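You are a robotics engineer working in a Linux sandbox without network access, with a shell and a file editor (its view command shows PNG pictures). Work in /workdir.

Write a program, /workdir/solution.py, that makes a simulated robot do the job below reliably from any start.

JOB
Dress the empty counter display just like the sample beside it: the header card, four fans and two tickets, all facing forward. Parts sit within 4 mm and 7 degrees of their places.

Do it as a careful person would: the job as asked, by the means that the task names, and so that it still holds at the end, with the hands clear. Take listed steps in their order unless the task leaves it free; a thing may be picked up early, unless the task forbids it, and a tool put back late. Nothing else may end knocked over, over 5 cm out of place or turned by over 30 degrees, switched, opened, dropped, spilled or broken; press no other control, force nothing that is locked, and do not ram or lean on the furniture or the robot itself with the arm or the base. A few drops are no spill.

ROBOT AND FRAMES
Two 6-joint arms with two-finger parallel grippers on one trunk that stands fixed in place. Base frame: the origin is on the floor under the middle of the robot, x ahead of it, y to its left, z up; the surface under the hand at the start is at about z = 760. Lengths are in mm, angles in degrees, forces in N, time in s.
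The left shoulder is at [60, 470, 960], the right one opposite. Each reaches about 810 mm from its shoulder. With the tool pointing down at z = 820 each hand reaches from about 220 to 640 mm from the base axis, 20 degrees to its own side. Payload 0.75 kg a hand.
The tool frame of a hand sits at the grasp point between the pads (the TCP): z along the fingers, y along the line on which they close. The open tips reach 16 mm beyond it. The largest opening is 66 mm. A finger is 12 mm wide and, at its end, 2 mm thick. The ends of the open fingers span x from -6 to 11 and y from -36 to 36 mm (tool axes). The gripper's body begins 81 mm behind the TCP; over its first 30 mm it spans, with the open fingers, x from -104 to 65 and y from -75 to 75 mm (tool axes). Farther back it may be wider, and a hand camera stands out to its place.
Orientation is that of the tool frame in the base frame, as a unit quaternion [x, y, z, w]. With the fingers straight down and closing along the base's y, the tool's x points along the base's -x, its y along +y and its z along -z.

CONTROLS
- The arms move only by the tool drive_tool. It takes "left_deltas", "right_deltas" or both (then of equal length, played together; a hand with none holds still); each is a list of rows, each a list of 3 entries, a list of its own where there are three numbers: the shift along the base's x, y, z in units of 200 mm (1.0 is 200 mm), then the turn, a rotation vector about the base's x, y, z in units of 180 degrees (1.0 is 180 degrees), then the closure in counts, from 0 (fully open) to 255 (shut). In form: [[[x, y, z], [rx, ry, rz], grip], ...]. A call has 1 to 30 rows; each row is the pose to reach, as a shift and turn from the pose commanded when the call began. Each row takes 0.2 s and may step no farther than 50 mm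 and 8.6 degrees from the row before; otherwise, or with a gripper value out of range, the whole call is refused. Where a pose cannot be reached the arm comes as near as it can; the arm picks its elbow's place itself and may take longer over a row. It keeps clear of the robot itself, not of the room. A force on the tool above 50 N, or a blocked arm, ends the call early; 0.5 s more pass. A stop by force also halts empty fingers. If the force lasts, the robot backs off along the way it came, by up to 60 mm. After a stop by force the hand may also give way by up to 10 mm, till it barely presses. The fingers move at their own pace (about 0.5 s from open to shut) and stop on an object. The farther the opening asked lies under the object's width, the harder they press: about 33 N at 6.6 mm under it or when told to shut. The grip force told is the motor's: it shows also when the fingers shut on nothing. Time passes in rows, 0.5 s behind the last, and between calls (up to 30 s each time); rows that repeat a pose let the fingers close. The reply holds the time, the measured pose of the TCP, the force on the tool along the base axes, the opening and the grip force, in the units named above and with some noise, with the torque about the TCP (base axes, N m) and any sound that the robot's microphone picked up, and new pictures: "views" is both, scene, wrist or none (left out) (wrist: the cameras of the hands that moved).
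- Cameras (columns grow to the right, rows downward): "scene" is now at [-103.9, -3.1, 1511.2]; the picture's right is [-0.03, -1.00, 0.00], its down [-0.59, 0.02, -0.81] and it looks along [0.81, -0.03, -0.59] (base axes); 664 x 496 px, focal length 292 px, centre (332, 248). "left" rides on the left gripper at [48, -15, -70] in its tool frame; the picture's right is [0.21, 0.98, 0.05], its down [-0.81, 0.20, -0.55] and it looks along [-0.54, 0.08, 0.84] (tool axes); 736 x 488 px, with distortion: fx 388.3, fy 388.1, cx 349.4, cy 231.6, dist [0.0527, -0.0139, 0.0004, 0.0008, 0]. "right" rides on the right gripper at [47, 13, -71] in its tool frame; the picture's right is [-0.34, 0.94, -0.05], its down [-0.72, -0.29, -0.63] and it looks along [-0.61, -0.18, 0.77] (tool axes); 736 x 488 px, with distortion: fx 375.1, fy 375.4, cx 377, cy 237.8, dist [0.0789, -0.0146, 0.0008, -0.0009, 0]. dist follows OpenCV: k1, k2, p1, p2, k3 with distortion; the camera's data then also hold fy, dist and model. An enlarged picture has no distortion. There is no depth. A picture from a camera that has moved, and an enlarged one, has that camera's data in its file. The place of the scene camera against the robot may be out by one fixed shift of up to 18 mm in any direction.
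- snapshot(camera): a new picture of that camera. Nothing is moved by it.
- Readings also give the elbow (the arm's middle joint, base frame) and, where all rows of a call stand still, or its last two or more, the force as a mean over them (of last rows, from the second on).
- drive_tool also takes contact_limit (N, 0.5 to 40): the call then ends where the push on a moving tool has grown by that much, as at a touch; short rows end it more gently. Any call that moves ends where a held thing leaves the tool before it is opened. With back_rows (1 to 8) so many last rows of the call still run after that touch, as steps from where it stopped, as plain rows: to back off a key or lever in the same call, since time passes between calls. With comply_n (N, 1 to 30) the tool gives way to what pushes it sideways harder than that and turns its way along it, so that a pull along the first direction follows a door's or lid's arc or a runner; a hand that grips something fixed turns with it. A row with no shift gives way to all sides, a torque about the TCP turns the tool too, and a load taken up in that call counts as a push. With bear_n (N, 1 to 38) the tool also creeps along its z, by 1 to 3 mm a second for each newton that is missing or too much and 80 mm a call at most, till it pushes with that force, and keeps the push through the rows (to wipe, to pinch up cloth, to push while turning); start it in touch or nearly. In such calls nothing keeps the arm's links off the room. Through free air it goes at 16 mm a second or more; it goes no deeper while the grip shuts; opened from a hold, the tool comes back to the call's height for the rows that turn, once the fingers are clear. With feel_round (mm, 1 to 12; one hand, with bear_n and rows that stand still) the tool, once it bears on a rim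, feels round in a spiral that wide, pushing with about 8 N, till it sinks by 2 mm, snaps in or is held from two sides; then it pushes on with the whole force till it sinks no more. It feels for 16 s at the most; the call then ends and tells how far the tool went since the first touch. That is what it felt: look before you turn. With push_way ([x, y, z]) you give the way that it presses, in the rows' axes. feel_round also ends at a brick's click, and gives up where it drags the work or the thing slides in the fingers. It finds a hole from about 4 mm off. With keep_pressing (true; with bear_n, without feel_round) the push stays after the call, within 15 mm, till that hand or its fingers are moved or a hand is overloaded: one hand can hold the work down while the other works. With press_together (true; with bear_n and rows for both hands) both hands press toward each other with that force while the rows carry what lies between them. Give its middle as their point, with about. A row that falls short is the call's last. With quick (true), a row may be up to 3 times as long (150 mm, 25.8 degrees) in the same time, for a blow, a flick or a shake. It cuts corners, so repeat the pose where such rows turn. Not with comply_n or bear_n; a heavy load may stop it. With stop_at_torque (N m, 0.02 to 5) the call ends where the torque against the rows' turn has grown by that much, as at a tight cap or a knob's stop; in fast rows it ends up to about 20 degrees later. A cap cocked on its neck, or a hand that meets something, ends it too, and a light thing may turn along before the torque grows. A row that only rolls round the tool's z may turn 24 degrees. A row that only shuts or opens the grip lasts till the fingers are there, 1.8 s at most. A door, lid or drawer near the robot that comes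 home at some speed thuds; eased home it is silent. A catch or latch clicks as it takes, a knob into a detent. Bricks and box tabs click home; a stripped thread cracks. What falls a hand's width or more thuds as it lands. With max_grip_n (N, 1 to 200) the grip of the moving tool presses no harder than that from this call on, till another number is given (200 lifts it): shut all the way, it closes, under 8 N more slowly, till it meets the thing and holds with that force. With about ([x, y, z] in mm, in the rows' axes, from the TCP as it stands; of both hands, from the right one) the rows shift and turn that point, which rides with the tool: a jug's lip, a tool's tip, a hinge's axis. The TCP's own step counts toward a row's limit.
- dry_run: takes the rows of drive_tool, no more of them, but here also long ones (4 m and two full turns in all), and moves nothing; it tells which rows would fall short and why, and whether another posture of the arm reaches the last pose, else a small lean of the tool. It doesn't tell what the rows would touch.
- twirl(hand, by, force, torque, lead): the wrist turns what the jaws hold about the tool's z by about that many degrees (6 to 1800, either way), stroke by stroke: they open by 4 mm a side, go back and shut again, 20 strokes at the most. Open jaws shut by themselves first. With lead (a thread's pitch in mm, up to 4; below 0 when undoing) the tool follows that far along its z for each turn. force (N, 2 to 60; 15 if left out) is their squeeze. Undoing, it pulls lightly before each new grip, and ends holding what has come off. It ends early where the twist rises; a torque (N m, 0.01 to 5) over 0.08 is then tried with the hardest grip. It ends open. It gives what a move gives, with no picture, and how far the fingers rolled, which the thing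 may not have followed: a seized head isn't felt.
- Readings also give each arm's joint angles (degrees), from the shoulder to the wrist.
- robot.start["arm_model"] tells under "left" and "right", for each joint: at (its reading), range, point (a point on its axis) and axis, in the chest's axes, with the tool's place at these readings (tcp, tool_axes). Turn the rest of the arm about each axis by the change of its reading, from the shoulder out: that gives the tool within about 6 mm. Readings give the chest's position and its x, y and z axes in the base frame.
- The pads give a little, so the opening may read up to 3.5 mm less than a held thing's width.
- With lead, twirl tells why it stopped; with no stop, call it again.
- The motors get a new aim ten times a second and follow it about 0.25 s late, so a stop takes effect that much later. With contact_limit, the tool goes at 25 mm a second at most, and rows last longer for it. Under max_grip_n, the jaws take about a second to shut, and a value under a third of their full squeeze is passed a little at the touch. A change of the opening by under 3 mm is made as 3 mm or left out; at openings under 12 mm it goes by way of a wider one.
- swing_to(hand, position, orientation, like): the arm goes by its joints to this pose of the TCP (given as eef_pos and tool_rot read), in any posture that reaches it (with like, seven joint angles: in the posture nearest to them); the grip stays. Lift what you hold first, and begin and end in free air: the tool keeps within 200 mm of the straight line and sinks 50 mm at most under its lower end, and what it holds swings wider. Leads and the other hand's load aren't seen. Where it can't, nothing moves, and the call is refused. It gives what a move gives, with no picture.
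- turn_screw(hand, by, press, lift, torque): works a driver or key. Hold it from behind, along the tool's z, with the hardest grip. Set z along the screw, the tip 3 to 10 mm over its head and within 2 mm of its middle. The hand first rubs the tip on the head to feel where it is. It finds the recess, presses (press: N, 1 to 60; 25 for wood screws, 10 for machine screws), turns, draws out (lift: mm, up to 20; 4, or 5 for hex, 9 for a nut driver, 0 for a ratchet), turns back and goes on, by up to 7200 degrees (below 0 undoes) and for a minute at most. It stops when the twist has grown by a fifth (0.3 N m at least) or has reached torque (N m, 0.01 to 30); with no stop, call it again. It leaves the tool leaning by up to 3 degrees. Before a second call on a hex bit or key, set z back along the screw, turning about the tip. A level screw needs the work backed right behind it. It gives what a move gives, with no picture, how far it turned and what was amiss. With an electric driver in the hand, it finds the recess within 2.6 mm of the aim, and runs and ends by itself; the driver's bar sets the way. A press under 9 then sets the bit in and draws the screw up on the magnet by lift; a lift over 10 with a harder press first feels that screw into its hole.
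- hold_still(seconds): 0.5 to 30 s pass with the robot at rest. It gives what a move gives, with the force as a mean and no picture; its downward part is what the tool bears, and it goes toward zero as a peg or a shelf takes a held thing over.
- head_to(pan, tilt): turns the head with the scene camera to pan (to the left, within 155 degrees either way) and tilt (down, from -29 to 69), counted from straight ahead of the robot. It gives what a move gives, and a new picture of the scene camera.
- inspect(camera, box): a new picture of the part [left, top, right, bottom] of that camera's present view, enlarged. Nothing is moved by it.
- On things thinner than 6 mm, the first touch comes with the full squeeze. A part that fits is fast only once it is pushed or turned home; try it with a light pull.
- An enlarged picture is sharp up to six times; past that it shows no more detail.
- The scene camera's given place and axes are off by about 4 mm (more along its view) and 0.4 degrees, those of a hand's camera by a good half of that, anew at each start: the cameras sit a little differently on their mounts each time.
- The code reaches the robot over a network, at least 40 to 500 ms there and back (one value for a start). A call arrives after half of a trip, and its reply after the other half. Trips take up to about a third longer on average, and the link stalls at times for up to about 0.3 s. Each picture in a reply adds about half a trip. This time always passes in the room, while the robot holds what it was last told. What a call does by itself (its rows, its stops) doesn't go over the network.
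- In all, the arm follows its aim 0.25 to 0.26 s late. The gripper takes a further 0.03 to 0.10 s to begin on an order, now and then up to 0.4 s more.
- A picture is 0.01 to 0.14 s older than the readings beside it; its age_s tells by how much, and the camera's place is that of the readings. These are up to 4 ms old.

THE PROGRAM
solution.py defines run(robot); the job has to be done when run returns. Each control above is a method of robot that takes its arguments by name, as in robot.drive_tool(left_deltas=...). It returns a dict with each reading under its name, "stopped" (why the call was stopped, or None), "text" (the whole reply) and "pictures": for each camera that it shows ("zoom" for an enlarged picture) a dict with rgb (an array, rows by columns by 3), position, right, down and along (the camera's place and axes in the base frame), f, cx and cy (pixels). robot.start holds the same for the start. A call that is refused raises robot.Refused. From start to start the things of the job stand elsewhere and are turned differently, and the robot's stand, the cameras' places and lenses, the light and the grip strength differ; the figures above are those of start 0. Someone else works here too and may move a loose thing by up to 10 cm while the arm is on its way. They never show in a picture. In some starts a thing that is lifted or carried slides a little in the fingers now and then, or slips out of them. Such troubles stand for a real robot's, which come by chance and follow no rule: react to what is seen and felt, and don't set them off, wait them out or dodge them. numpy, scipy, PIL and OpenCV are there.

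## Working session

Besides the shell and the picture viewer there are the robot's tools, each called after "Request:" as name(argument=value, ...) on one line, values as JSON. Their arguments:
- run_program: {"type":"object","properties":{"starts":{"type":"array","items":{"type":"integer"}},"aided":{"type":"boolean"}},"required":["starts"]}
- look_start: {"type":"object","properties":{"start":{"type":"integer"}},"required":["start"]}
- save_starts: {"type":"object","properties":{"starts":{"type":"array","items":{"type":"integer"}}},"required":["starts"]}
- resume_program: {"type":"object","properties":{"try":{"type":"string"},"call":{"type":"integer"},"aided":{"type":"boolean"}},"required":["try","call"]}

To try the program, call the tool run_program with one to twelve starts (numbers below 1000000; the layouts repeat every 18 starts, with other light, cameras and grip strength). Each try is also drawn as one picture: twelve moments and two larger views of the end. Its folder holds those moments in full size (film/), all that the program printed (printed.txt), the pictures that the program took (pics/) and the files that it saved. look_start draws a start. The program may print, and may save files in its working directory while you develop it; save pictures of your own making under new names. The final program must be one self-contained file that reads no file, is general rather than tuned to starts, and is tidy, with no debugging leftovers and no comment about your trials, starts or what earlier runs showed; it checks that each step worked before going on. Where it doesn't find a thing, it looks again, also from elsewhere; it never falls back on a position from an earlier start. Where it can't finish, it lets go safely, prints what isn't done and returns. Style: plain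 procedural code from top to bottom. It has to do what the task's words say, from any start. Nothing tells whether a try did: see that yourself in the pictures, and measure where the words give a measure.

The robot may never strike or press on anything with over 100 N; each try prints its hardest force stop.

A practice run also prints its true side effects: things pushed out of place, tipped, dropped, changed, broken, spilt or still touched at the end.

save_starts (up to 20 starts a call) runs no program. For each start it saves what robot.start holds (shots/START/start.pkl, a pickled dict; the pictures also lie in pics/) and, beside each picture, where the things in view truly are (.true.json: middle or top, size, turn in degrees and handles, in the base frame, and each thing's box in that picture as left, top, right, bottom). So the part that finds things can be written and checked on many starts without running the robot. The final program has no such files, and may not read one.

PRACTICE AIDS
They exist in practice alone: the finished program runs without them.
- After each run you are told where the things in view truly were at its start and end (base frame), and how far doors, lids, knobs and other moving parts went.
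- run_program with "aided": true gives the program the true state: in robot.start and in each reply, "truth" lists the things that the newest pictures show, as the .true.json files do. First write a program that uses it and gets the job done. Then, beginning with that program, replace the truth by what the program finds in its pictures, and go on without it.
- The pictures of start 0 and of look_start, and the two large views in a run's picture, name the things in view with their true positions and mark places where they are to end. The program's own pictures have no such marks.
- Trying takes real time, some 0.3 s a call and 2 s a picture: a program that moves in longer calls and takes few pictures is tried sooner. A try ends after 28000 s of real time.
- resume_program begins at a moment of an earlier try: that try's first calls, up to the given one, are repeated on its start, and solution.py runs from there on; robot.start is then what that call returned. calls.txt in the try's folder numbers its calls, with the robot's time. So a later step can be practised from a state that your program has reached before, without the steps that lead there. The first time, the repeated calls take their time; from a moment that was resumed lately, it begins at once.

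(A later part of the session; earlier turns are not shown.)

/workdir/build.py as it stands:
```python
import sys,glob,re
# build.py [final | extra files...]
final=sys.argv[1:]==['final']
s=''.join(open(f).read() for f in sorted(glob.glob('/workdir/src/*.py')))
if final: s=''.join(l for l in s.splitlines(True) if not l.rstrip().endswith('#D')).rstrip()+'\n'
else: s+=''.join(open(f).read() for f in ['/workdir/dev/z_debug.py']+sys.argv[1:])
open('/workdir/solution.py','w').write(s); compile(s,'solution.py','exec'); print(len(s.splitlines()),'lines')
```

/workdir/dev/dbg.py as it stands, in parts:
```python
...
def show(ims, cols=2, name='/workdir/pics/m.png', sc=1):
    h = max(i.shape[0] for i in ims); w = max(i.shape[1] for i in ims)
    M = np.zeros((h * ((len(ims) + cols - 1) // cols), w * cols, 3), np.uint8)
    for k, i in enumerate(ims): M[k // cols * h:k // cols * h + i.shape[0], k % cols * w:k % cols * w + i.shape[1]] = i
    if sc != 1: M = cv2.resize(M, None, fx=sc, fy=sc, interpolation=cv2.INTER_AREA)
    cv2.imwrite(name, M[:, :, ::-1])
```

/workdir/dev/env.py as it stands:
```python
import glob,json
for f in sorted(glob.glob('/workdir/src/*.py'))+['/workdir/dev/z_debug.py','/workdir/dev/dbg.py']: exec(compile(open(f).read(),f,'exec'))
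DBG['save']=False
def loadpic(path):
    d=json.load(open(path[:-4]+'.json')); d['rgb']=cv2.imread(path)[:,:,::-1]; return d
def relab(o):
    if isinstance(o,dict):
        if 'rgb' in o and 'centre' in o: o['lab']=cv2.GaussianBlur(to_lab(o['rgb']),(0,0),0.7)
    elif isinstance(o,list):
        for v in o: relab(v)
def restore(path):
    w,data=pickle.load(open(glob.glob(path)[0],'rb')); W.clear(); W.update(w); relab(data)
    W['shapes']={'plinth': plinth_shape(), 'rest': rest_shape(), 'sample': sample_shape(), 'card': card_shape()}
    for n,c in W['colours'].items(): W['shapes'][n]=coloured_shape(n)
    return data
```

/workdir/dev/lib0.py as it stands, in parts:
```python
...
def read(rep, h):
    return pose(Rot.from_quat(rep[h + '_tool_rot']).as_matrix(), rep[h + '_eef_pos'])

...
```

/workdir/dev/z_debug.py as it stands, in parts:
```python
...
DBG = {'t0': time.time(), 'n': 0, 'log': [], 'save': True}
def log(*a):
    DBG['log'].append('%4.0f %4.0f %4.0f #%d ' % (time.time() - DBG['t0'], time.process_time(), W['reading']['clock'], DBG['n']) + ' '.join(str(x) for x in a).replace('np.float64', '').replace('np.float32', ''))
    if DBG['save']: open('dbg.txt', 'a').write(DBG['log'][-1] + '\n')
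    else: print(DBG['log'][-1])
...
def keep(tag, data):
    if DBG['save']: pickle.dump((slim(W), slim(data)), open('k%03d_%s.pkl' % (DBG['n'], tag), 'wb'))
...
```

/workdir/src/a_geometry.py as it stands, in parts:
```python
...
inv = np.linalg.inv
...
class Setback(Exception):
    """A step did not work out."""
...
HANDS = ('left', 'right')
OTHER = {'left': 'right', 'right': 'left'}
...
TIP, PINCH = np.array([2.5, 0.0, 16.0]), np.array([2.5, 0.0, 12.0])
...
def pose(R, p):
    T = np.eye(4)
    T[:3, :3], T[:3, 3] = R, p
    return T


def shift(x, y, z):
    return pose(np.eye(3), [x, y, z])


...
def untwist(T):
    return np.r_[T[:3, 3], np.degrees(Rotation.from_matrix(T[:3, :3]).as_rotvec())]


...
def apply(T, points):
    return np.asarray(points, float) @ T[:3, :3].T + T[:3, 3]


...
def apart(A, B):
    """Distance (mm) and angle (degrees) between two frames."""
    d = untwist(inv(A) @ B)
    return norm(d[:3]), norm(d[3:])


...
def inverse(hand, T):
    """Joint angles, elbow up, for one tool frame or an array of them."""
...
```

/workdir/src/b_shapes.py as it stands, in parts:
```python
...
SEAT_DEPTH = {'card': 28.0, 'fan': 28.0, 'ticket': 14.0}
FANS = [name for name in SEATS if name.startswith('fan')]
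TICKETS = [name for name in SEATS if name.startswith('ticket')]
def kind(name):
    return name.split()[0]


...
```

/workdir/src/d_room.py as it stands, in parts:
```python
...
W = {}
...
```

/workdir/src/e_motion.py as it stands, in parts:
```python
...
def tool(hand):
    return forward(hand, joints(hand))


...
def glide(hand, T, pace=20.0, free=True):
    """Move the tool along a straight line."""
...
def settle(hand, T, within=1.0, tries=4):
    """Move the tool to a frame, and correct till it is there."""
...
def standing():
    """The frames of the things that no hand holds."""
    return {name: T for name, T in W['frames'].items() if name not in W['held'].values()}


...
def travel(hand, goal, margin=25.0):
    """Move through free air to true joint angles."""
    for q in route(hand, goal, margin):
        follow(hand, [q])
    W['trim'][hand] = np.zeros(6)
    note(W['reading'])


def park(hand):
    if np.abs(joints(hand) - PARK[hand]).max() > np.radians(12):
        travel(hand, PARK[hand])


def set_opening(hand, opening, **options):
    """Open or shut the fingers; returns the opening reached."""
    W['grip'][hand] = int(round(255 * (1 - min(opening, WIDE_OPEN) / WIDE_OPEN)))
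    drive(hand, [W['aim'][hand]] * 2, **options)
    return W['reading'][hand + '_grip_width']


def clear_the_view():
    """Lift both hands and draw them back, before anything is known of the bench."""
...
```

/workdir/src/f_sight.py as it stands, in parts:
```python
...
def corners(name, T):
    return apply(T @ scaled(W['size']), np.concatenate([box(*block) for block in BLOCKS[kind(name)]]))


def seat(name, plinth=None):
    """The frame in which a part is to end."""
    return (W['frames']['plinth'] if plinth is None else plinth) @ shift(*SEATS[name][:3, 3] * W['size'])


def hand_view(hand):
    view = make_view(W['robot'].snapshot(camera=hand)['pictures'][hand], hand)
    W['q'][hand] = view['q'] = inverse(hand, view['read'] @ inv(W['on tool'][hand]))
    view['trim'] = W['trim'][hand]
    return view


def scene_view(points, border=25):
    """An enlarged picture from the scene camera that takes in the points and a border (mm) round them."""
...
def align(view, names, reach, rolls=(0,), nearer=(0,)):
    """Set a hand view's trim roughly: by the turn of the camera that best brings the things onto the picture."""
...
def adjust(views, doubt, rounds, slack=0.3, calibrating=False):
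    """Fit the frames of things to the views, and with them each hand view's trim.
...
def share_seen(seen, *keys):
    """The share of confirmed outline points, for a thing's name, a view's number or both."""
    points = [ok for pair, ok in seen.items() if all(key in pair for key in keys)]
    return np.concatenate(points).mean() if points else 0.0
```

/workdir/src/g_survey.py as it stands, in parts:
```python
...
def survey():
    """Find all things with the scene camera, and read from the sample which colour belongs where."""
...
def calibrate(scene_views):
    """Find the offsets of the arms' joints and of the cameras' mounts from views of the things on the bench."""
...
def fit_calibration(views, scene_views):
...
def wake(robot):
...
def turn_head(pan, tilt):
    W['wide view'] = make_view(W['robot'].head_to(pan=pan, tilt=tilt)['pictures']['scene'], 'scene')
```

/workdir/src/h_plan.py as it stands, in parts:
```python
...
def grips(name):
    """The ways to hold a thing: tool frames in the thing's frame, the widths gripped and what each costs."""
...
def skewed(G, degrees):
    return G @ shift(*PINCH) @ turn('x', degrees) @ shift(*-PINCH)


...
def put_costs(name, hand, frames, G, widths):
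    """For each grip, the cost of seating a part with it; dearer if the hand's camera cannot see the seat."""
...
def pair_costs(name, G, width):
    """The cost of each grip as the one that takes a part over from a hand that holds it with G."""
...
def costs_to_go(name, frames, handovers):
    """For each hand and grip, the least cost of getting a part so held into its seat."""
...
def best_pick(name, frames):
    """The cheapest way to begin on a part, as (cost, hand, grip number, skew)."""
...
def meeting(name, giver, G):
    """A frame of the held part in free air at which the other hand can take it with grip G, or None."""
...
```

```bash
cd /workdir && ls runs && cat dev/t17.py dev/t20.py dev/dbg.py dev/t14.py dev/t12.py
```

```text
002_start1
003_start1
004_start1
006_start1
006_start11
006_start2
007_start2
008_start2
009_start2
010_start0
010_start1
010_start2
010_start3
010_start4
010_start5
010_start6
010_start7
010_start8
011_start10
011_start11
011_start12
011_start13
011_start14
011_start15
011_start16
011_start17
011_start9
012_start1
012_start5
012_start9
013_start1
013_start5
013_start9
014_start0
015_start0
exec(open('env.py').read())
LY=pickle.load(open('lay.pkl','rb')); ims=[]
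for s in (5,9):
    views,sv=restore(f'../runs/013_start{s}/k000_cal.pkl')
    for v in views: align(v, W['frames'], 80, range(-12, 13, 3), (-24, -8, 8, 24))
    if s==5:
        for i in (1,7): v=views[i]; ims.append(draw(v,[(in_view(v,n),l) for n,l in outlines(v,W['frames']).items()]))
    adjust(views+sv,{n:15 for n in W['frames']},[(8,6,5,4),(4,3,3)],True)
    # move to truth
    tr=LY[s]['frames']; N=[n for n in tr if n not in('sample','card')]
    A=np.array([W['frames'][n][:2,3] for n in N])@[1,1j]; B=np.array([tr[n][:2,3] for n in N])@[1,1j]
    k,b=np.polyfit(A,B,1); print(s,abs(k),np.angle(k,1),np.abs(k*A+b-B),W['size']*abs(k))
    S=shift(b.real,b.imag,LY[s]['level'])@turn('z',np.angle(k,1))@scaled(abs(k))@shift(0,0,-W['level'])
    print('scene',untwist(inv(sv[0]['read'])@S@camera_frame(sv[0])@scaled(1/abs(k))))
    from scipy.optimize import least_squares
    for h in HANDS:
        V=[v for i,v in enumerate(views) if v['camera']==h and (s,i) not in((5,1),(5,7))]; C=[S@camera_frame(v)@scaled(1/abs(k)) for v in V]
        res=lambda x:np.array([untwist(inv(c)@forward(h,v['q']+np.radians(x[:6]))@W['on tool'][h]@twist(x[6:])) for v,c in zip(V,C)])
        x=least_squares(lambda x:np.r_[(res(x)/[1,1,1,.15,.15,.15]).ravel(),x/([5]*6+[3]*3+[.25]*3)],np.zeros(12)).x
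        print(h,x,res(x).std(0))
show(ims)
exec(open('env.py').read())
LY=pickle.load(open('lay.pkl','rb'))
def desc(name,i):
    G=grips(name)[0][i]; p=apply(G,PINCH)/W['size']; z=G[:3,2]
    if name in FANS: return ('A' if abs(G[1,1])>.5 else 'B')+'%d/%d%s'%(round(p[2]),round(np.degrees(np.arcsin(z[2]))),'^' if G[2,0]>0 else 'v')
    return '%d,%d/%d%s'%(round(p[0]),round(p[2]),round(np.degrees(np.arctan2(z[0],-z[2]))),'^' if G[2,0]>0 else 'v')
if __name__=='__main__':
  for s in map(int,sys.argv[1:]):
    W.clear(); W.update(LY[s]); fr=dict(W['frames']); o=''; t0=time.time()
    for name in TICKETS+['card']+FANS:
        c,h,i,k=best_pick(name,fr); o+=' | %.1f'%c
        if np.isfinite(c):
            o+=(' s%d'%k if k else '')+' '+h[0]+desc(name,i)
            for n in (2,1):
                if costs_to_go(name,fr,n)[h][i]==costs_to_go(name,fr,0)[h][i]: break
                h=OTHER[h]; i=(W['pairs',kind(name)][i]+costs_to_go(name,fr,n-1)[h]).argmin(); o+=' '+h[0]+desc(name,i)
        fr[name]=seat(name)
    print(s,o,[len(grips(n)[0]) for n in ('fan 1','card','ticket 1')],round(time.time()-t0))
import pickle, time, glob, sys
np.set_printoptions(precision=2,suppress=True,linewidth=170)
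def draw(view, items, k=1):
    im = cv2.resize(view['rgb'], None, fx=k, fy=k, interpolation=cv2.INTER_CUBIC)
    for T, line in items:
        if not len(line['points']): continue
        for p, good in zip(pixels(view, apply(T, line['points'])), confirmed(view,T,line)):
            cv2.circle(im, tuple(int(v) for v in np.clip(np.round(((p + 0.5) * k - 0.5) * 16), -1e6, 1e6)), 12, (0, 90, 255) if good else (255, 0, 255), -1, cv2.LINE_AA, 4)
    return im
def show(ims, cols=2, name='/workdir/pics/m.png', sc=1):
    h = max(i.shape[0] for i in ims); w = max(i.shape[1] for i in ims)
    M = np.zeros((h * ((len(ims) + cols - 1) // cols), w * cols, 3), np.uint8)
    for k, i in enumerate(ims): M[k // cols * h:k // cols * h + i.shape[0], k % cols * w:k % cols * w + i.shape[1]] = i
    if sc != 1: M = cv2.resize(M, None, fx=sc, fy=sc, interpolation=cv2.INTER_AREA)
    cv2.imwrite(name, M[:, :, ::-1])
exec(open('env.py').read())
LY=pickle.load(open('lay.pkl','rb'))
class Fake:
    def __init__(s,L):
        s.start=L[0]; s.head=[r for r in L if r['tag']=='head'][0]; s.tiles=[r['pictures']['zoom'] for r in L if r['tag']=='tile']
    def head_to(s,**k): return s.head
    def inspect(s,camera,box):
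        p=s.head['pictures']['scene']; k=664/(box[2]-box[0]); o=dict(p,f=p['f']*k,cx=(p['cx']-box[0])*k,cy=(p['cy']-box[1])*k); im=np.zeros((496,664,3),np.uint8)
        for t in [p]+s.tiles:
            a=o['f']/t['f']; cv2.warpAffine(np.ascontiguousarray(t['rgb']),np.array([[a,0,o['cx']-.5-a*(t['cx']-.5)],[0,a,o['cy']-.5-a*(t['cy']-.5)]]),(664,496),im,cv2.INTER_CUBIC,cv2.BORDER_TRANSPARENT)
        o['rgb']=im; return {'pictures':{'zoom':o}}
def log(*a): DBG['log'].append('%s:%.2f'%(a[1][0]+a[1][-1],a[2]))
for s in map(int,sys.argv[1:]):
    R=Fake(pickle.load(open(glob.glob(f'../runs/01[01]_start{s}/log.pkl')[0],'rb'))); wake(R); note(R.head); turn_head(5,48); DBG['log']=[]
    try: survey()
    except Setback as e: print(e)
    tr=LY[s]['frames']; d={n:W['frames'][n][:2,3]-tr[n][:2,3] for n in W['frames']}; m=np.median(list(d.values()),0)
    print(s,' '.join(DBG['log']),'maxerr',round(max(norm(v-m) for v in d.values())),round(max(apart(W['frames'][n],tr[n])[1] for n in d)),flush=True)
for f in ['../src/a_geometry.py','../src/b_shapes.py','../src/d_room.py','dbg.py','plan0.py']: exec(open(f).read())
LY=pickle.load(open('lay.pkl','rb'))
def best(name,F,fr,gs,sk=(0,)):
    b=0
    for h in HANDS:
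        r=rate(h,name,F,fr,gs,SEAT_DEPTH[kind(name)]+8,sk); ok=(r[:,0]>4)&(r[:,1]>4)
        if ok.any(): b=max(b,r[ok,2].max())
    return int(b)
for s in (0,7,8,9,14):
    W.update(LY[s]); GS={n:grasps(n) for n in SEATS}; print(s)
    for dx in (0,-20,-40):
        o=''
        for a in (-20,-10,0,10,20):
            fr={k:W['frames'][k] for k in('sample','rest')}; fr['plinth']=shift(dx,0,0)@W['frames']['plinth']@turn('z',a)
            v=[best(n,fr['plinth']@scaled(W['size'])@SEATS[n]@scaled(1/W['size']),fr,GS[n]) for n in TICKETS+['card']+FANS]
            o+=' | %3d %3d %3d %3d'%(*v[:3],min(v[3:]))
        print('%4d'%dx,o)
for s in (4,5,8,9,14):
    W.update(LY[s]); gs=grasps('card'); print('rest',s)
    for dx in (0,-20,-40):
        print(dx,[[best('card',shift(dx,0,0)@W['frames']['card']@turn('z',a),{k:W['frames'][k] for k in('sample','plinth')},gs,sk) for sk in((0,),(8,-8),(16,-16))] for a in (-20,-10,0,10,20)])
```

View /workdir/start0/pics/000_scene.png

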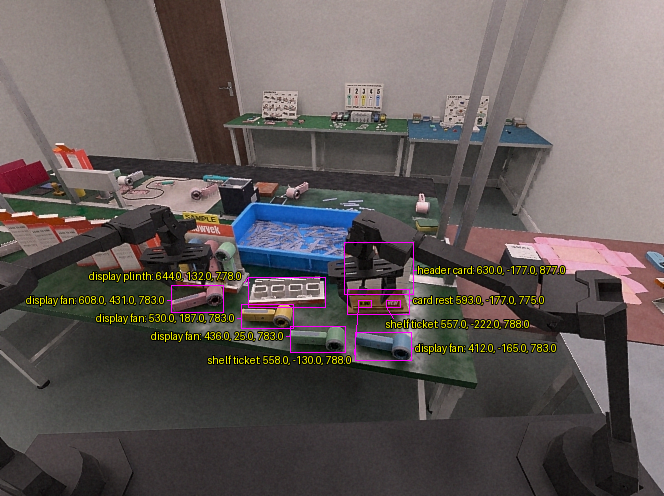

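```bash
cd /workdir/dev && export OMP_NUM_THREADS=1 OPENBLAS_NUM_THREADS=1 && cat > t21.py <<'E'
exec(open('env.py').read())
LY=pickle.load(open('lay.pkl','rb')); ims=[]
for s in map(int,sys.argv[1:]):
    views,sv=restore(f'../runs/013_start{s}/k000_cal.pkl'); t0=time.time()
    fit_calibration(views,sv)
    tr=LY[s]['frames']; N=[n for n in tr if n not in('sample','card')]
    A=np.array([W['frames'][n][:2,3] for n in N])@[1,1j]; B=np.array([tr[n][:2,3] for n in N])@[1,1j]
    k,b=np.polyfit(A,B,1); print(s,'scale',abs(k),'ang',np.angle(k,1),'res',np.abs(k*A+b-B),'size',W['size'],LY[s]['size'],'level',W['level'],LY[s]['level'])
    print(' err',np.round(A-B,1),time.time()-t0)
    print(W['mount'],{h:np.degrees(o) for h,o in W['offset'].items()})
    ims=DBG['ims']
show(ims[:10],4,sc=0.5)
E
python3 t21.py 5 9; cat ../runs/013_start5/dbg.txt | head -30; ls ../runs/013_start5
```

```text
   0    1  145 #0 mount left [ 1.17 -0.79  2.15  0.    0.   -0.  ] 0.63125
   1    1  145 #0 mount right [-2.06  0.28 -0.77 -0.   -0.   -0.  ] 0.755868544600939
   1    1  145 #0   fit 0.78
   1    2  145 #1   fit l/se 0.71(1308) l/f2 1.00(9) l/f4 0.88(273)
   2    2  145 #2   fit 0.81
   2    3  145 #3   fit 0.76
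   3    3  145 #4   fit 0.85
   3    4  145 #5   fit 0.86
   4    4  145 #6   fit 0.67
   5    5  145 #7   fit 0.77
   5    5  145 #8   fit 0.71
   6    6  145 #9   fit 0.70
   6    6  145 #10   fit 0.72
   7    7  145 #11   fit 0.83
  14   14  145 #12   fit 0.78 0.74 0.81 0.84 0.87 0.89 0.84 0.80 0.76 0.79 0.81 0.81 0.95 0.88 0.90 0.95 0.84 0.89 0.93 0.88
5 scale 0.9971570664440138 ang -0.1427967667195808 res [0.29 0.47 0.41 0.42 0.29 0.44 0.45 0.48] size 0.9532013335203974 0.95 level 766.7959556035006 765.0
 err [4.5-0.4j 5.4-1.7j 5. -1.j  4.6-1.j  3.8-0.9j 3.5+0.1j 4.2-1.9j 2.9-0.3j] 13.617213249206543
{'left': array([ 0.85, -0.95,  2.57,  0.01,  0.01,  0.02]), 'right': array([-1.77,  0.12, -0.97, -0.03,  0.  , -0.02]), 'scene': array([ 2.21,  9.78, 10.63,  0.1 ,  0.34, -0.34])} {'left': array([ 0.29, -0.2 , -0.04, -0.81, -0.87,  0.61]), 'right': array([ 1.26,  0.01,  0.01, -3.6 , -1.7 , -5.01])}
  14   15  149 #13 mount left [-1.58  1.38  3.86 -0.   -0.   -0.  ] 0.6455026455026455
  14   15  149 #13 mount right [ 2.17  1.82 -3.27 -0.    0.   -0.  ] 0.7903225806451613
  15   15  149 #13   fit 0.71
  15   16  149 #14   fit 0.61
  16   16  149 #15   fit 0.62
  16   17  149 #16   fit 0.64
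  17   18  149 #17   fit 0.79
  18   18  149 #18   fit 0.76
  18   19  149 #19   fit 0.85
  19   19  149 #20   fit 0.87
  19   20  149 #21   fit 0.84
  20   20  149 #22   fit 0.72
  20   21  149 #23   fit 0.67
  21   21  149 #24   fit 0.82
  28   28  149 #25   fit 0.76 0.76 0.76 0.71 0.81 0.77 0.91 0.86 0.86 0.80 0.83 0.86 0.97 0.83 0.95 0.94 0.91 0.89 0.97 0.90
9 scale 0.9906836718130864 ang -0.38334391488941605 res [0.31 0.13 0.11 0.33 0.99 0.66 0.98 0.91] size 1.0714461355627372 1.0607142857142857 level 767.0406101969116 769.0
 err [7.1+5.4j 9. +2.3j 8.5+3.3j 9.4+2.8j 6.5+5.j  6.6+4.9j 2.3+8.9j 8.2+1.3j] 13.649017095565796
{'left': array([-1.79,  1.48,  4.43,  0.18,  0.01,  0.02]), 'right': array([ 2.86,  1.89, -3.86, -0.08, -0.04, -0.08]), 'scene': array([ 2.69,  7.18,  3.54, -0.35, -0.27, -0.28])} {'left': array([-0.73,  0.34, -0.25,  4.43, -0.17, -0.01]), 'right': array([ 0.45,  0.  , -0.  , -0.35, -2.66,  0.02])}
  10    1   16 #0 parked
  30   13   16 #0 find plinth 0.62 [610.97 208.83 760.  ] 0.982
  43   19   16 #0 find sample 0.33 [597.01 514.37 760.  ] 0.986
  47   21   16 #0 find fan 1 0.93 [450.83 103.73 779.04] 0.983
  52   24   16 #0 find fan 2 0.83 [474.14 353.11 779.26] 0.987
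  57   26   16 #0 find fan 3 0.87 [ 461.73 -102.19  779.07] 0.98
  61   29   16 #0 find fan 4 0.89 [447.46 569.35 779.36] 0.989
  67   32   16 #0 find card 0.51 [650.52 -89.79 769.14] 0.976
  68   32   16 #0 near rest 0.33
  68   32   16 #0 near ticket 1 0.25
  68   32   16 #0 near ticket 2 0.63
  68   32   16 #0 surveyed {'fan 1': array([185.5, 155.5,  77.5]), 'fan 2': array([ 92., 128., 155.]), 'fan 3': array([197., 142., 150.]), 'fan 4': array([139.5, 187.5, 155. ]), 'ticket 1': array([92. , 48. , 49.5]), 'ticket 2': array([130., 109.,  26.])}
 139   47  145 #1 cal [(0.78), (0.16), (0.8), (0.83), (0.87), (0.89), (0.83), (0.15), (0.77), (0.79), (0.82), (0.81), (0.95), (0.87), (0.9), (0.95), (0.84), (0.89), (0.94), (0.88)]
 139   47  145 #1 done 0.9560864473011155 764.3608566216591 {'left': array([-0.53, -0.88,  2.42,  0.09, -0.02, -0.  ]), 'right': array([-1.12, -0.05, -0.7 , -0.08, -0.1 , -0.09]), 'scene': array([ 1.99,  9.73, 10.51,  0.07,  0.36, -0.35])} {'left': array([ 0.53,  0.17, -0.2 , -0.71, -1.2 ,  0.75]), 'right': array([ 1.14,  0.34, -0.11, -3.52, -1.77, -5.13])}
 139   47  145 #1 plinth [593.43 195.94 783.54]
 139   47  145 #1 sample [577.26 492.65 905.37]
 139   47  145 #1 fan 1 [442.26  11.28 788.14]
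 139   47  145 #1 fan 2 [468.87 254.03 788.23]
 139   47  145 #1 fan 3 [ 458.84 -189.27  788.25]
 139   47  145 #1 fan 4 [444.11 463.17 788.45]
 139   47  145 #1 card [636.38 -93.55 885.87]
 139   47  145 #1 rest [ 597.63 -100.83  780.56]
 139   47  145 #1 ticket 1 [ 571.62 -154.62  793.2 ]
 139   47  145 #1 ticket 2 [553.71 -60.44 793.65]
calls.txt
dbg.txt
film
film.png
fit000_0.jpg
fit000_1.jpg
fit000_10.jpg
fit000_11.jpg
fit000_12.jpg
fit000_13.jpg
fit000_14.jpg
fit000_15.jpg
fit000_16.jpg
fit000_17.jpg
fit000_18.jpg
fit000_19.jpg
fit000_2.jpg
fit000_3.jpg
fit000_4.jpg
fit000_5.jpg
fit000_6.jpg
fit000_7.jpg
fit000_8.jpg
fit000_9.jpg
k000_cal.pkl
pics
printed.txt
solution.py
```

```bash
cd /workdir && cat > src/i_hands.py <<'E'
# ---------------------------------------------------------------- taking, passing and seating parts

FIT_ROUNDS = [(8, 6, 4, 3), (3, 2, 2)]
LINE_UP = {'card': (0.6, 0.5), 'ticket': (0.5, 0.5), 'fan': (1.2, 1.2)}


def look(hand, name, also=()):
    """Measure a thing, and what the hand holds, against the hand with its camera."""
    view, held = hand_view(hand), W['held'][hand]
    doubt = {name: 1.5, **dict.fromkeys(also, 0.5)}
    align(view, doubt, 30)
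    if held:
        doubt[held] = 1.5
    seen = adjust([view], doubt, FIT_ROUNDS, slack=0.5)
    if share_seen(seen, name) < 0.4:
        raise Setback(f'the {name} is not where it was')


def check_hold(hand):
    """Make sure that a hand still holds its part, and measure how the part sits in it."""
    name = W['held'][hand]
    before = W['in hand'][hand]  #D
    views = [hand_view(hand), scene_view(corners(name, W['frames'][name]))]
    keep('hold', views)  #D
    seen = adjust(views, {name: 4}, [(16, 12, 9, 6)] + FIT_ROUNDS, slack=0.5)
    log('hold', hand, name, W['reading'][hand + '_grip_width'], untwist(shift(*-PINCH) @ W['in hand'][hand] @ inv(before) @ shift(*PINCH)))  #D
    if share_seen(seen) < 0.3:
        raise Setback(f'the {name} has slipped')


def squared(H):
    """A part's frame in the tool, as the shutting pads square and centre it."""
    normal = max(np.concatenate([H[:3, :3].T, -H[:3, :3].T]), key=lambda axis: axis[1])
    H = shift(*PINCH) @ pose(Rotation.align_vectors([[0, 1, 0]], [normal])[0].as_matrix(), 0) @ shift(*-PINCH) @ H
    H[1, 3] = 0
    return H


def grasp(hand, name, G, width, also=()):
    """Bring a hand to grip G on a thing, looking on the way, and shut it."""
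    set_opening(hand, width + SPARE_OPENING[kind(name)])
    travel(hand, inverse(hand, W['frames'][name] @ G @ shift(0, 0, -STAND_OFF)))
    for _ in range(3):
        look(hand, name, also)
        before = W['frames'][name] @ G @ shift(0, 0, 15 - STAND_OFF)
        log('before', untwist(inv(before) @ tool(hand)))  #D
        if apart(tool(hand), before)[0] < 3:
            break
        settle(hand, before, 2)
    settle(hand, W['frames'][name] @ G, 1.5, 3)
    log('at', untwist(inv(W['frames'][name] @ G) @ tool(hand)))  #D
    opening = set_opening(hand, 0)
    log('shut', opening, width)  #D
    if abs(opening - width) > 5:
        raise Setback(f'the {hand} hand missed the {name}')


def take(hand, name, G, width):
    grasp(hand, name, G, width, [] if name in FANS else ['rest'])
    W['held'][hand], W['in hand'][hand] = name, squared(inv(tool(hand)) @ W['frames'][name])
    glide(hand, shift(0, 0, 45) @ tool(hand), 10, free=False)
    check_hold(hand)


def let_go(hand):
    """Open the fingers a little and draw them straight back."""
    W['held'][hand] = None
    set_opening(hand, max(W['reading'][hand + '_grip_width'] + 12, 14))
    glide(hand, tool(hand) @ shift(0, 0, -STAND_OFF), 12)


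def hand_over(giver, G, width, place):
    name, taker = W['held'][giver], OTHER[giver]
    travel(giver, inverse(giver, place @ inv(W['in hand'][giver])))
    check_hold(giver)
    grasp(taker, name, G, width)
    W['held'][taker], W['in hand'][taker] = name, squared(inv(tool(taker)) @ W['frames'][name])
    let_go(giver)
    park(giver)
    check_hold(taker)


def off_seat(name):
    """How far a part's foot is from its seat (mm), and how it is turned against it (degrees)."""
    return untwist(inv(seat(name)) @ W['frames'][name])


def put(hand):
    name = W['held'][hand]
    depth = SEAT_DEPTH[kind(name)] * W['size']

    def over_seat(height):
        return seat(name) @ shift(0, 0, height) @ inv(W['in hand'][hand])

    travel(hand, inverse(hand, over_seat(depth + 25)), 20)
    check_hold(hand)
    for _ in range(4):
        look(hand, 'plinth')
        log('hover', off_seat(name))  #D
        settle(hand, over_seat(depth + 10))
        look(hand, 'plinth')
        log('hover', off_seat(name))  #D
        for height in (7, 5, 4, 3, 3, 3, 3, 3):
            glide(hand, over_seat(depth + height))
            log('  line', off_seat(name))  #D
            if height < 5 and (np.abs(off_seat(name)[:2]) < LINE_UP[kind(name)]).all():
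                break
        glide(hand, over_seat(depth - 6), 3, free=False)
        log('  in', off_seat(name))  #D
        glide(hand, over_seat(0), 5, free=False)
        log('  down', off_seat(name))  #D
        look(hand, 'plinth')
        log('  seen', off_seat(name))  #D
        if off_seat(name)[2] < depth - 8:
            return let_go(hand)
        glide(hand, over_seat(depth + 20), free=False)
    raise Setback(f'the {name} does not go into its seat')


def dress(name):
    """Take a part, pass it on till a hand holds it suitably, and seat it."""
    G, widths, _ = grips(name)
    cost, hand, i, skew = best_pick(name, W['frames'])
    log('PICK', name, cost, hand, describe(name, G[i]), skew)  #D
    if not np.isfinite(cost):
        raise Setback(f'there is no way to move the {name}')
    park(OTHER[hand])
    take(hand, name, skewed(G[i], skew), widths[i])
    for _ in range(4):
        grip = inv(W['in hand'][hand])
        costs = pair_costs(name, grip, widths[i]) + costs_to_go(name, standing(), 1)[OTHER[hand]]
        if put_costs(name, hand, standing(), grip[None], widths[i:i + 1])[0] < costs.min():
            return put(hand)
        places = ((i, meeting(name, hand, G[i])) for i in np.argsort(costs)[:12] if np.isfinite(costs[i]))
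        i, place = next((pair for pair in places if pair[1] is not None), (None, None))
        if place is None:
            break
        log('PASS', name, costs[i], describe(name, grip), describe(name, G[i]))  #D
        hand_over(hand, G[i], widths[i], place)
        hand = OTHER[hand]
    raise Setback(f'no hand gets a fit hold on the {name}')


E
cat >> dev/z_debug.py <<'E'
def describe(name, G):
    p=apply(G,PINCH)/W['size']; z=G[:3,2]
    if name in FANS: return ('A' if abs(G[1,1])>.5 else 'B')+'%d/%d%s'%(round(p[2]),round(np.degrees(np.arcsin(z[2]))),'^' if G[2,0]>0 else 'v')
    return '%d,%d/%d%s'%(round(p[0]),round(p[2]),round(np.degrees(np.arctan2(z[0],-z[2]))),'^' if G[2,0]>0 else 'v')
E
cat > dev/e9.py <<'E'
@guarded
def run(robot):
    wake(robot); clear_the_view(); turn_head(5,48)
    calibrate(survey()); keep('ready', None)
    for name in TICKETS+['card']+FANS:
        try: dress(name)
        except Setback as e:
            log('SETBACK', e)
            if any(W['held'].values()): break
    for hand in HANDS: park(hand)
E
python3 build.py dev/e9.py; python3 -c "
import scipy; print(scipy.__version__)
from scipy.spatial.transform import Rotation as R
print(R.align_vectors([[0,1,0]],[[0.1,0.99,0.05]])[0].as_rotvec())"
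```

```text
1413 lines
1.16.1
[-0.05029197  0.          0.10058394]
```

Request:
run_program(starts=[1,3], aided=true)

```text
start 1: the program ran to its end; ended at 483 s after 303 calls; force stops 0; side effects: sd yellow is still touched; picture: runs/016_start1/film.png
truly, at the start (base frame, mm): display plinth middle [469.0, 183.0, 772.0], turned -67.0 degrees; header card middle [582.0, -82.0, 879.0], turned -86.0 degrees; display fan middle [430.0, -140.0, 777.0], turned -85.0 degrees; display fan middle [331.0, 47.0, 777.0], turned -68.0 degrees; display fan middle [279.0, 482.0, 777.0], turned -66.0 degrees; display fan middle [307.0, 268.0, 777.0], turned -87.0 degrees; shelf ticket middle [507.0, -136.0, 783.0], turned -86.0 degrees; shelf ticket middle [501.0, -37.0, 783.0], turned -86.0 degrees; card rest middle [542.0, -84.0, 769.0], turned -86.0 degrees; trim strip middle [658.0, 236.0, 767.0], turned 125.0 degrees; trim strip middle [662.0, 307.0, 766.0], turned 135.0 degrees; trim strip middle [653.0, 373.0, 767.0], turned 90.0 degrees; trim strip middle [626.0, 429.0, 770.0], turned 133.0 degrees; trim strip middle [682.0, 186.0, 769.0], turned 120.0 degrees; trim strip middle [687.0, 276.0, 763.0], turned 132.0 degrees; trim strip middle [682.0, 357.0, 770.0], turned 96.0 degrees
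truly, at the end (base frame, mm): display plinth middle [469.0, 183.0, 772.0], turned -67.0 degrees; header card middle [506.0, 209.0, 894.0], turned -68.0 degrees; display fan middle [183.0, 547.0, 1130.0], turned -60.0 degrees; display fan middle [331.0, 47.0, 777.0], turned -68.0 degrees; display fan middle [279.0, 482.0, 777.0], turned -66.0 degrees; display fan middle [307.0, 268.0, 777.0], turned -87.0 degrees; shelf ticket middle [410.0, 229.0, 785.0], turned -67.0 degrees; shelf ticket middle [460.0, 108.0, 785.0], turned -67.0 degrees; carton flap middle [320.0, 701.0, 971.0], turned to 125.0 degrees (shut 0.0, open 150.0); carton flap middle [314.0, 856.0, 971.0], turned to 125.0 degrees (shut 0.0, open 150.0); fan carton middle [347.0, 745.0, 847.0], turned 147.0 degrees
truly, parts that move: carton flap turns from 0 (shut) to 150 (open) degrees: 125 at the start, 125 to 125 on the way, 125 at the end; carton flap turns from 0 (shut) to 150 (open) degrees: 125 at the start, 125 to 125 on the way, 125 at the end; carton flap turns from 0 (shut) to 150 (open) degrees: 125 at the start, 125 to 125 on the way, 125 at the end

start 3: the program ran to its end; ended at 319 s after 179 calls; force stops 0; side effects: sd yellow is still touched; picture: runs/016_start3/film.png
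truly, at the start (base frame, mm): display plinth middle [477.0, -28.0, 782.0], turned -103.0 degrees; header card middle [549.0, -349.0, 896.0], turned -86.0 degrees; display fan middle [329.0, -142.0, 787.0], turned -98.0 degrees; display fan middle [372.0, 77.0, 787.0], turned 103.0 degrees; display fan middle [363.0, 316.0, 787.0], turned -66.0 degrees; display fan middle [364.0, -352.0, 787.0], turned 111.0 degrees; shelf ticket middle [469.0, -407.0, 794.0], turned -86.0 degrees; shelf ticket middle [462.0, -301.0, 794.0], turned -86.0 degrees; card rest middle [506.0, -351.0, 779.0], turned -86.0 degrees; trim strip middle [683.0, -158.0, 775.0], turned -139.0 degrees; trim strip middle [677.0, -94.0, 778.0], turned 108.0 degrees; trim strip middle [717.0, -131.0, 773.0], turned 81.0 degrees; trim strip middle [729.0, -156.0, 773.0], turned 135.0 degrees; trim strip middle [716.0, -114.0, 774.0], turned 117.0 degrees; trim strip middle [732.0, -77.0, 775.0], turned 133.0 degrees
truly, at the end (base frame, mm): display plinth middle [477.0, -28.0, 782.0], turned -103.0 degrees; header card middle [551.0, -359.0, 896.0], turned -89.0 degrees; display fan middle [173.0, 542.0, 1131.0], turned -59.0 degrees; display fan middle [372.0, 77.0, 787.0], turned 103.0 degrees; display fan middle [363.0, 316.0, 787.0], turned -66.0 degrees; display fan middle [364.0, -352.0, 787.0], turned 111.0 degrees; shelf ticket middle [454.0, 49.0, 796.0], turned -104.0 degrees; shelf ticket middle [422.0, -86.0, 796.0], turned -103.0 degrees; carton flap middle [398.0, 520.0, 980.0], turned to 125.0 degrees (shut 0.0, open 150.0); carton flap middle [455.0, 646.0, 980.0], turned to 125.0 degrees (shut 0.0, open 150.0); carton flap middle [450.0, 746.0, 980.0], turned to 125.0 degrees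 (shut 0.0, open 150.0); fan carton middle [441.0, 548.0, 856.0], turned 123.0 degrees
truly, parts that move: carton flap turns from 0 (shut) to 150 (open) degrees: 125 at the start, 125 to 125 on the way, 125 at the end; carton flap turns from 0 (shut) to 150 (open) degrees: 125 at the start, 125 to 125 on the way, 125 at the end; carton flap turns from 0 (shut) to 150 (open) degrees: 125 at the start, 125 to 125 on the way, 125 at the end; carton flap turns from 0 (shut) to 150 (open) degrees: 125 at the start, 125 to 125 on the way, 125 at the end
```

```bash
cd /workdir && tail -n +27 runs/016_start1/dbg.txt | cut -c11- | sed 's/  */ /g'
```

```text
 136 #12 fit r/t1 0.68(31) r/rt 0.68(366)
 136 #13 before [ 0.28 -0.13 0.47 -0.14 0.15 0.1 ]
 138 #13 at [ 0.52 0.04 0.04 -0.02 -0.29 -0.29]
 139 #13 shut 1.1 1.9722389688978
 142 #13 fit r/t1 1.00(23) s/t1 0.97(61)
 142 #14 hold right ticket 1 1.1 [-0.13 0.15 0.03 1.44 0.4 0.17]
 142 #14 PASS ticket 1 4.98015070035491 12,31/-61v -12,32/50^
 147 #14 fit r/t1 0.55(47) s/t1 1.00(76)
 147 #15 hold right ticket 1 1.1 [-0.36 0.06 -0.15 -1.16 0.18 -0.35]
 153 #15 fit l/t1 0.83(65)
 153 #16 before [-4.96 -8.33 -5.24 -0.06 -1.73 -0.32]
 156 #16 fit l/t1 0.88(43)
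 156 #17 before [-0.49 -1.94 0.37 0.04 -0.17 0.5 ]
 160 #17 at [ 0.16 1.16 -0.95 -0.04 0.14 0.3 ]
 161 #17 shut 1.6 1.9722389688978
 172 #17 fit l/t1 0.91(43) s/t1 0.97(94)
 172 #18 hold left ticket 1 1.6 [-0.27 -0. -0.18 0.95 0.06 0.26]
 176 #18 fit l/t1 0.90(40) s/t1 0.95(63)
 176 #19 hold left ticket 1 1.4 [-0. -0.11 0.88 -5.12 -0.5 3.49]
 176 #19 fit l/ph 0.80(838) l/t1 1.00(40)
 176 #20 hover [ 0.63 -3.29 38.01 -0.67 0.62 -7.01]
 182 #20 fit l/ph 0.72(804) l/t1 1.00(41)
 182 #21 hover [ 0.16 0.51 22.88 -0. -0.03 -0.41]
 183 #21 line [-0.34 0.8 21.69 -0.15 -0.19 0.02]
 184 #21 line [ 0.41 -0.44 18.08 -0.3 -0.01 0.22]
 186 #21 line [ 0.6 -0.18 18.44 0.13 -0.12 -0.11]
 187 #21 line [-0.03 0.11 17.27 0.04 0.07 -0.25]
 189 #21 in [ 1.7 0.96 13.11 0.33 -0.58 -0.07]
 190 #21 down [ 6.34 2.21 12.6 1.19 -1.76 -0.32]
 190 #21 fit l/ph 0.71(812) l/t1 1.00(41)
 190 #22 seen [ 6.32 2.16 12.29 1.26 -1.53 0.08]
 192 #22 fit l/ph 0.76(894) l/t1 0.98(42)
 192 #23 hover [ 0.34 2.08 32.76 0.26 0.3 0.94]
 194 #23 fit l/ph 0.74(806) l/t1 1.00(42)
 194 #24 hover [ 0.35 0.87 23.86 0.12 0.2 0.53]
 195 #24 line [-0.07 -0.21 20.96 0.07 -0.34 -0.14]
 196 #24 line [-0.35 -1.48 17.36 -0.05 0.19 -0.3 ]
 198 #24 line [ 0.73 0.11 18.3 -0.01 -0.05 -0.09]
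 199 #24 line [ 0.16 1.26 17.17 -0.11 -0.14 0.33]
 200 #24 line [-2.01 -1.76 14.57 -0.12 0.73 -0.34]
 201 #24 line [ 1.15 2.24 17.91 0.28 -0.09 0.06]
 202 #24 line [ 0.86 1.75 17.46 0.18 -0.1 0.29]
 204 #24 line [-0.22 -1.43 16.26 -1. 0.08 0.51]
 206 #24 in [ 2.01 0.64 12.62 0.35 -0.83 -0.04]
 207 #24 down [ 4.75 1.89 12.02 1.15 -1.66 -0.15]
 207 #24 fit l/ph 0.65(778) l/t1 1.00(41)
 207 #25 seen [ 4.42 1.9 11.73 1.27 -1.53 -0.2 ]
 209 #25 fit l/ph 0.74(881) l/t1 1.00(42)
 209 #26 hover [ 0.7 0.47 33.19 -0.02 -0.04 0.12]
 210 #26 fit l/ph 0.67(801) l/t1 1.00(42)
 210 #27 hover [-0.23 0.26 23.94 0.21 0.01 0.22]
 212 #27 line [-0.48 0.39 20.78 0.21 -0.06 0.25]
 213 #27 line [-0.48 -1.44 18.84 -0.27 0.16 -0.37]
 214 #27 line [-0.42 -0.84 16.93 -0.25 0.19 0. ]
 216 #27 line [ 0.85 0.48 18.05 0.09 -0.32 0.11]
 217 #27 line [ 0.33 -0.37 17.06 0.12 -0.1 -0.25]
 218 #27 in [ 1.4 1.39 12.17 0.57 -0.43 -0.36]
 220 #27 down [ 1.29 1.24 2.46 0.79 -0.64 -0.58]
 220 #27 fit l/ph 0.70(790) l/t1 0.98(42)
 220 #28 seen [ 0.7 1.22 2.12 0.81 -0.33 -0.56]
 224 #28 PICK ticket 2 4.603695040481368 left 0,32/50v -7
 233 #28 fit l/t2 1.00(44) l/rt 0.73(310)
 233 #29 before [ 5.23 -1.54 -13.05 -0.24 0.22 -0.34]
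 234 #29 fit l/t2 1.00(48) l/rt 0.75(323)
 234 #30 before [-0.16 -2.01 1.3 0.18 -0.06 0.11]
 236 #30 at [ 0.6 -0.19 -0.23 -0. -0.07 -0.26]
 237 #30 shut 1.6 1.9722389688978
 240 #30 fit l/t2 1.00(34) s/t2 1.00(48)
 240 #31 hold left ticket 2 1.6 [-0.94 0.02 -0.54 0.72 0.07 0.24]
 243 #31 fit l/t2 1.00(28) s/t2 1.00(50)
 243 #32 hold left ticket 2 1.6 [-0.13 -0.19 0.67 -0.63 -0.04 -0.49]
 243 #32 fit l/ph 0.90(1262) l/t2 1.00(28)
 243 #33 hover [ 1.98 2.87 45.65 0.25 -0.74 0.35]
 248 #33 fit l/ph 0.85(1556) l/t2 1.00(27)
 248 #34 hover [ 0.91 -0.59 23.72 0.19 -0.11 -0.16]
 249 #34 line [ 0.49 -0.28 21.28 0.25 -0.11 -0.06]
 250 #34 line [ 0.34 0.92 18.23 -0.24 0.15 -0.05]
 251 #34 line [ 1.39 1.44 18.96 -0.36 -0.12 0.27]
 252 #34 line [-1.38 0.67 16.21 0.24 0.02 0.32]
 254 #34 line [-2.39 0.2 15.21 0.38 0.36 -0.19]
 255 #34 line [ 0.09 -0.34 16.9 -0.31 -0.13 0.04]
 256 #34 in [ 2.06 0.83 13.36 0.29 -0.38 -0.09]
 258 #34 down [ 4.84 0.8 12.73 0.15 -1.27 -0.07]
 258 #34 fit l/ph 0.88(1556) l/t2 0.82(28)
 258 #35 seen [ 4.9 0.16 13.01 0.18 -1.31 -0.04]
 260 #35 fit l/ph 0.89(1433) l/t2 0.93(30)
 260 #36 hover [ 0.45 -0.88 32.27 -0.11 0.13 -0.3 ]
 263 #36 fit l/ph 0.88(1579) l/t2 0.97(29)
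 263 #37 hover [ 0.12 -0.9 23.07 -0.18 -0.04 -0.11]
 264 #37 line [ 0.97 0.4 22.23 -0.03 -0.21 -0.07]
 265 #37 line [ 0.55 -0.65 20. -0.31 0.04 -0.13]
 266 #37 line [-0.32 -0.06 18.06 0.11 0.1 0. ]
 269 #37 in [ 2.6 0.83 13.11 0.36 -0.89 0.24]
 271 #37 down [ 7.27 1.12 12.72 0.17 -1.76 0.3 ]
 271 #37 fit l/ph 0.85(1556) l/t2 0.86(28)
 271 #38 seen [ 7.63 0.31 12.92 0.12 -1.82 0.45]
 273 #38 fit l/ph 0.83(1493) l/t2 1.00(32)
 273 #39 hover [ 0.56 -1.89 28.78 -0.17 0.33 -0.69]
 278 #39 fit l/ph 0.88(1593) l/t2 0.97(30)
 278 #40 hover [-0.17 -1.96 23.49 0.1 0.31 -0.28]
 280 #40 line [ 1.04 2.6 22.47 0.47 -0.47 0.36]
 281 #40 line [-0.4 -0.82 19.63 -0.23 0.17 -0.03]
 282 #40 line [-0.19 0.28 16.45 -0.03 -0.19 -0.07]
 284 #40 in [-0.5 0.26 7.29 -0.12 0.08 0. ]
 285 #40 down [-0.47 0.4 0.55 -0.17 0.11 0.28]
 285 #40 fit l/ph 0.88(1265) l/t2 0.62(13)
 285 #41 seen [-0.04 -0.3 0.8 -0.06 0.13 0.28]
 289 #41 PICK card 4.212975816620174 right 98,212/-90^ -8
 303 #41 fit r/cd 0.64(187) r/rt 0.68(257)
 303 #42 before [-17.12 -1.87 -17.09 -1.65 -1.45 3.35]
 308 #42 fit r/cd 0.60(199) r/rt 0.73(191)
 308 #43 before [ 0.7 -0.28 -2.92 -1.05 0.36 0.12]
 309 #43 fit r/cd 0.60(201) r/rt 0.71(204)
 309 #44 before [ 1.22 -0.9 0.49 0.02 -0.11 -0.18]
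 311 #44 at [ 0.06 -0.45 0.87 0.06 0.19 0.43]
 312 #44 shut 3.2 3.9444779377956
 315 #44 fit r/cd 0.92(112) s/cd 0.94(840)
 315 #45 hold right card 3.0 [-0.36 0.29 2.08 0.62 -0.57 -0.09]
 315 #45 PASS card 2.611837783839345 99,213/-91^ 0,213/30^
 320 #45 fit r/cd 0.85(110) s/cd 1.00(553)
 320 #46 hold right card 3.0 [ 0.5 0.01 -0.62 -0.56 -0.19 0.03]
 327 #46 fit l/cd 0.99(377)
 327 #47 before [ 1.22 -11.67 -18.65 0.45 -0.36 0.21]
 331 #47 fit l/cd 0.99(419)
 331 #48 before [-0.23 1.08 -0.4 0.33 -0.16 0.04]
 334 #48 at [-0.29 -0.45 0.41 0.12 0.01 -0.57]
 335 #48 shut 3.0 3.9444779377956
 344 #48 fit l/cd 0.97(135) s/cd 0.99(545)
 344 #49 hold left card 3.0 [-0.57 0.31 -0.3 -0.05 -0.37 -0.25]
 350 #49 fit l/cd 0.56(135) s/cd 0.93(729)
 350 #50 hold left card 3.0 [ 0.39 0.08 1.33 -0.31 0.29 -0.16]
 350 #50 fit l/ph 0.82(411) l/cd 0.55(135)
 350 #51 hover [-0.1 -1.75 50.16 -0.51 0.17 0.05]
 351 #51 fit l/ph 0.89(415) l/cd 0.72(135)
 351 #52 hover [-1.36 0.36 36.91 0.11 0.38 -0.02]
 353 #52 line [-0.58 -1.41 33.25 -0.15 0.18 0.11]
 354 #52 line [ 2.01 -1.96 31.42 -0.28 -0.39 -0. ]
 355 #52 line [-1.13 0.18 30.59 0.2 0.2 -0.07]
 356 #52 line [-1.12 0.38 28.87 0.14 0.29 -0.07]
 357 #52 line [ 0.97 -0.56 30.5 -0.18 -0.15 0.1 ]
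 358 #52 line [-1.37 -0.73 29.1 -0.23 0.2 -0.02]
 360 #52 line [-1.48 -1.48 28.47 -0.27 0.31 -0.12]
 361 #52 line [-0.62 -1.65 28.83 -0.4 0.14 0.2 ]
 364 #52 in [ 3.58 1.65 26.49 0.09 -0.54 0.2 ]
 366 #52 down [17.21 9.48 26.48 1.76 -3.28 0.99]
 366 #52 fit l/ph 0.83(300) l/cd 0.50(138)
 366 #53 seen [15.97 9.8 27.4 1.61 -3.16 0.85]
 368 #53 fit l/ph 0.83(366) l/cd 0.57(135)
 368 #54 hover [-1.88 2.13 46.55 0.53 0.25 0.21]
 373 #54 fit l/ph 0.86(410) l/cd 0.69(135)
 373 #55 hover [-0.77 0.41 39.46 0.07 0.12 -0.13]
 375 #55 line [-0.01 2.14 34.78 0.22 -0.07 0.06]
 376 #55 line [ 0.41 1.64 32.92 0.1 -0.14 0.16]
 377 #55 line [ 1.1 1. 32.77 0.02 -0.28 0.32]
 378 #55 line [ 1.78 -0.21 32.01 -0.03 -0.34 0.15]
 379 #55 line [ 1.32 0.06 31.96 0.1 -0.2 -0.15]
 380 #55 line [-0.14 0.71 30.98 0.07 -0.02 0.08]
 382 #55 line [-2.67 -2.81 26.13 -0.44 0.44 -0.12]
 383 #55 line [-3.37 -0.96 31.01 0.14 0.39 -0.17]
 386 #55 in [ 5.95 1.99 28.6 0.25 -0.89 0.09]
 388 #55 down [17.21 9.56 26.85 1.6 -3.15 0.84]
 388 #55 fit l/ph 0.85(300) l/cd 0.59(135)
 388 #56 seen [16.06 9.69 27.07 1.62 -2.93 0.55]
 390 #56 fit l/ph 0.84(425) l/cd 0.62(136)
 390 #57 hover [-2.04 0.19 45.1 0.04 0.26 -0.1 ]
 394 #57 fit l/ph 0.85(413) l/cd 0.68(136)
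 394 #58 hover [-1.21 0.31 36.73 0.12 0.38 0.03]
 396 #58 line [-0.24 -0.17 37.07 0.03 0.2 0.04]
 397 #58 line [ 1.04 0.8 31.97 -0.08 -0.2 0.04]
 398 #58 line [ 0.51 0.72 31.34 0.11 -0.33 0.24]
 399 #58 line [ 0.51 0.02 31.54 0.1 -0.14 0.29]
 401 #58 in [ 5.46 1.56 29.46 0.31 -1.11 -0.02]
 404 #58 down [ 6.94 0.79 10.86 0.41 -1.05 -0.01]
 404 #58 fit l/ph 0.84(403) l/cd 0.56(136)
 404 #59 seen [ 6.19 0.83 10.7 0.41 -0.9 0.36]
 408 #59 PICK fan 1 5.137511523293439 right A60/-10v 0
 420 #59 fit r/f1 0.72(499)
 420 #60 before [ -1.5 -11.36 2.41 1.95 -1.02 0.23]
 424 #60 fit r/f1 0.68(566)
 424 #61 before [-1.09 -0.38 -0.06 0.27 -0.14 0.13]
 428 #61 at [-0.62 0.85 -0.69 -0.03 -0.15 -0.12]
 430 #61 shut 23.2 23.6668676267736
 432 #61 fit r/f1 0.65(542) s/f1 0.77(325)
 432 #62 hold right fan 1 23.2 [-0.6 0.25 0.35 -0.05 0.22 0.36]
 432 #62 PASS fan 1 4.3655268982663 A60/-10v B100/-20v
 440 #62 fit r/f1 0.89(355) s/f1 0.77(239)
 440 #63 hold right fan 1 23.2 [-0.12 -0.13 0.1 0.27 -0.08 -0. ]
 447 #63 fit l/f1 0.80(365)
 447 #64 before [-7.91 -7.73 -8.96 -0.31 -1.57 -0.18]
 450 #64 fit l/f1 0.75(404)
 450 #65 before [ 0.93 -0.2 -0.24 0.09 0.17 -0.27]
 454 #65 at [ 0.77 0.53 -0.35 -0.23 0.01 0.06]
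 456 #65 shut 39.7 39.247555481066215
 468 #65 fit l/f1 0.58(517) s/f1 0.80(427)
 468 #66 hold left fan 1 39.4 [ 1.14 0.07 -0.54 0.29 -0.48 -0.03]
 475 #66 fit l/f1 0.56(434) s/f1 0.67(18)
 475 #67 hold left fan 1 39.4 [ 0.28 0.02 -0.69 -0.6 -1.09 -0.31]
 475 #67 fit l/f1 0.56(435)
 475 #68 SETBACK the plinth is not where it was
```

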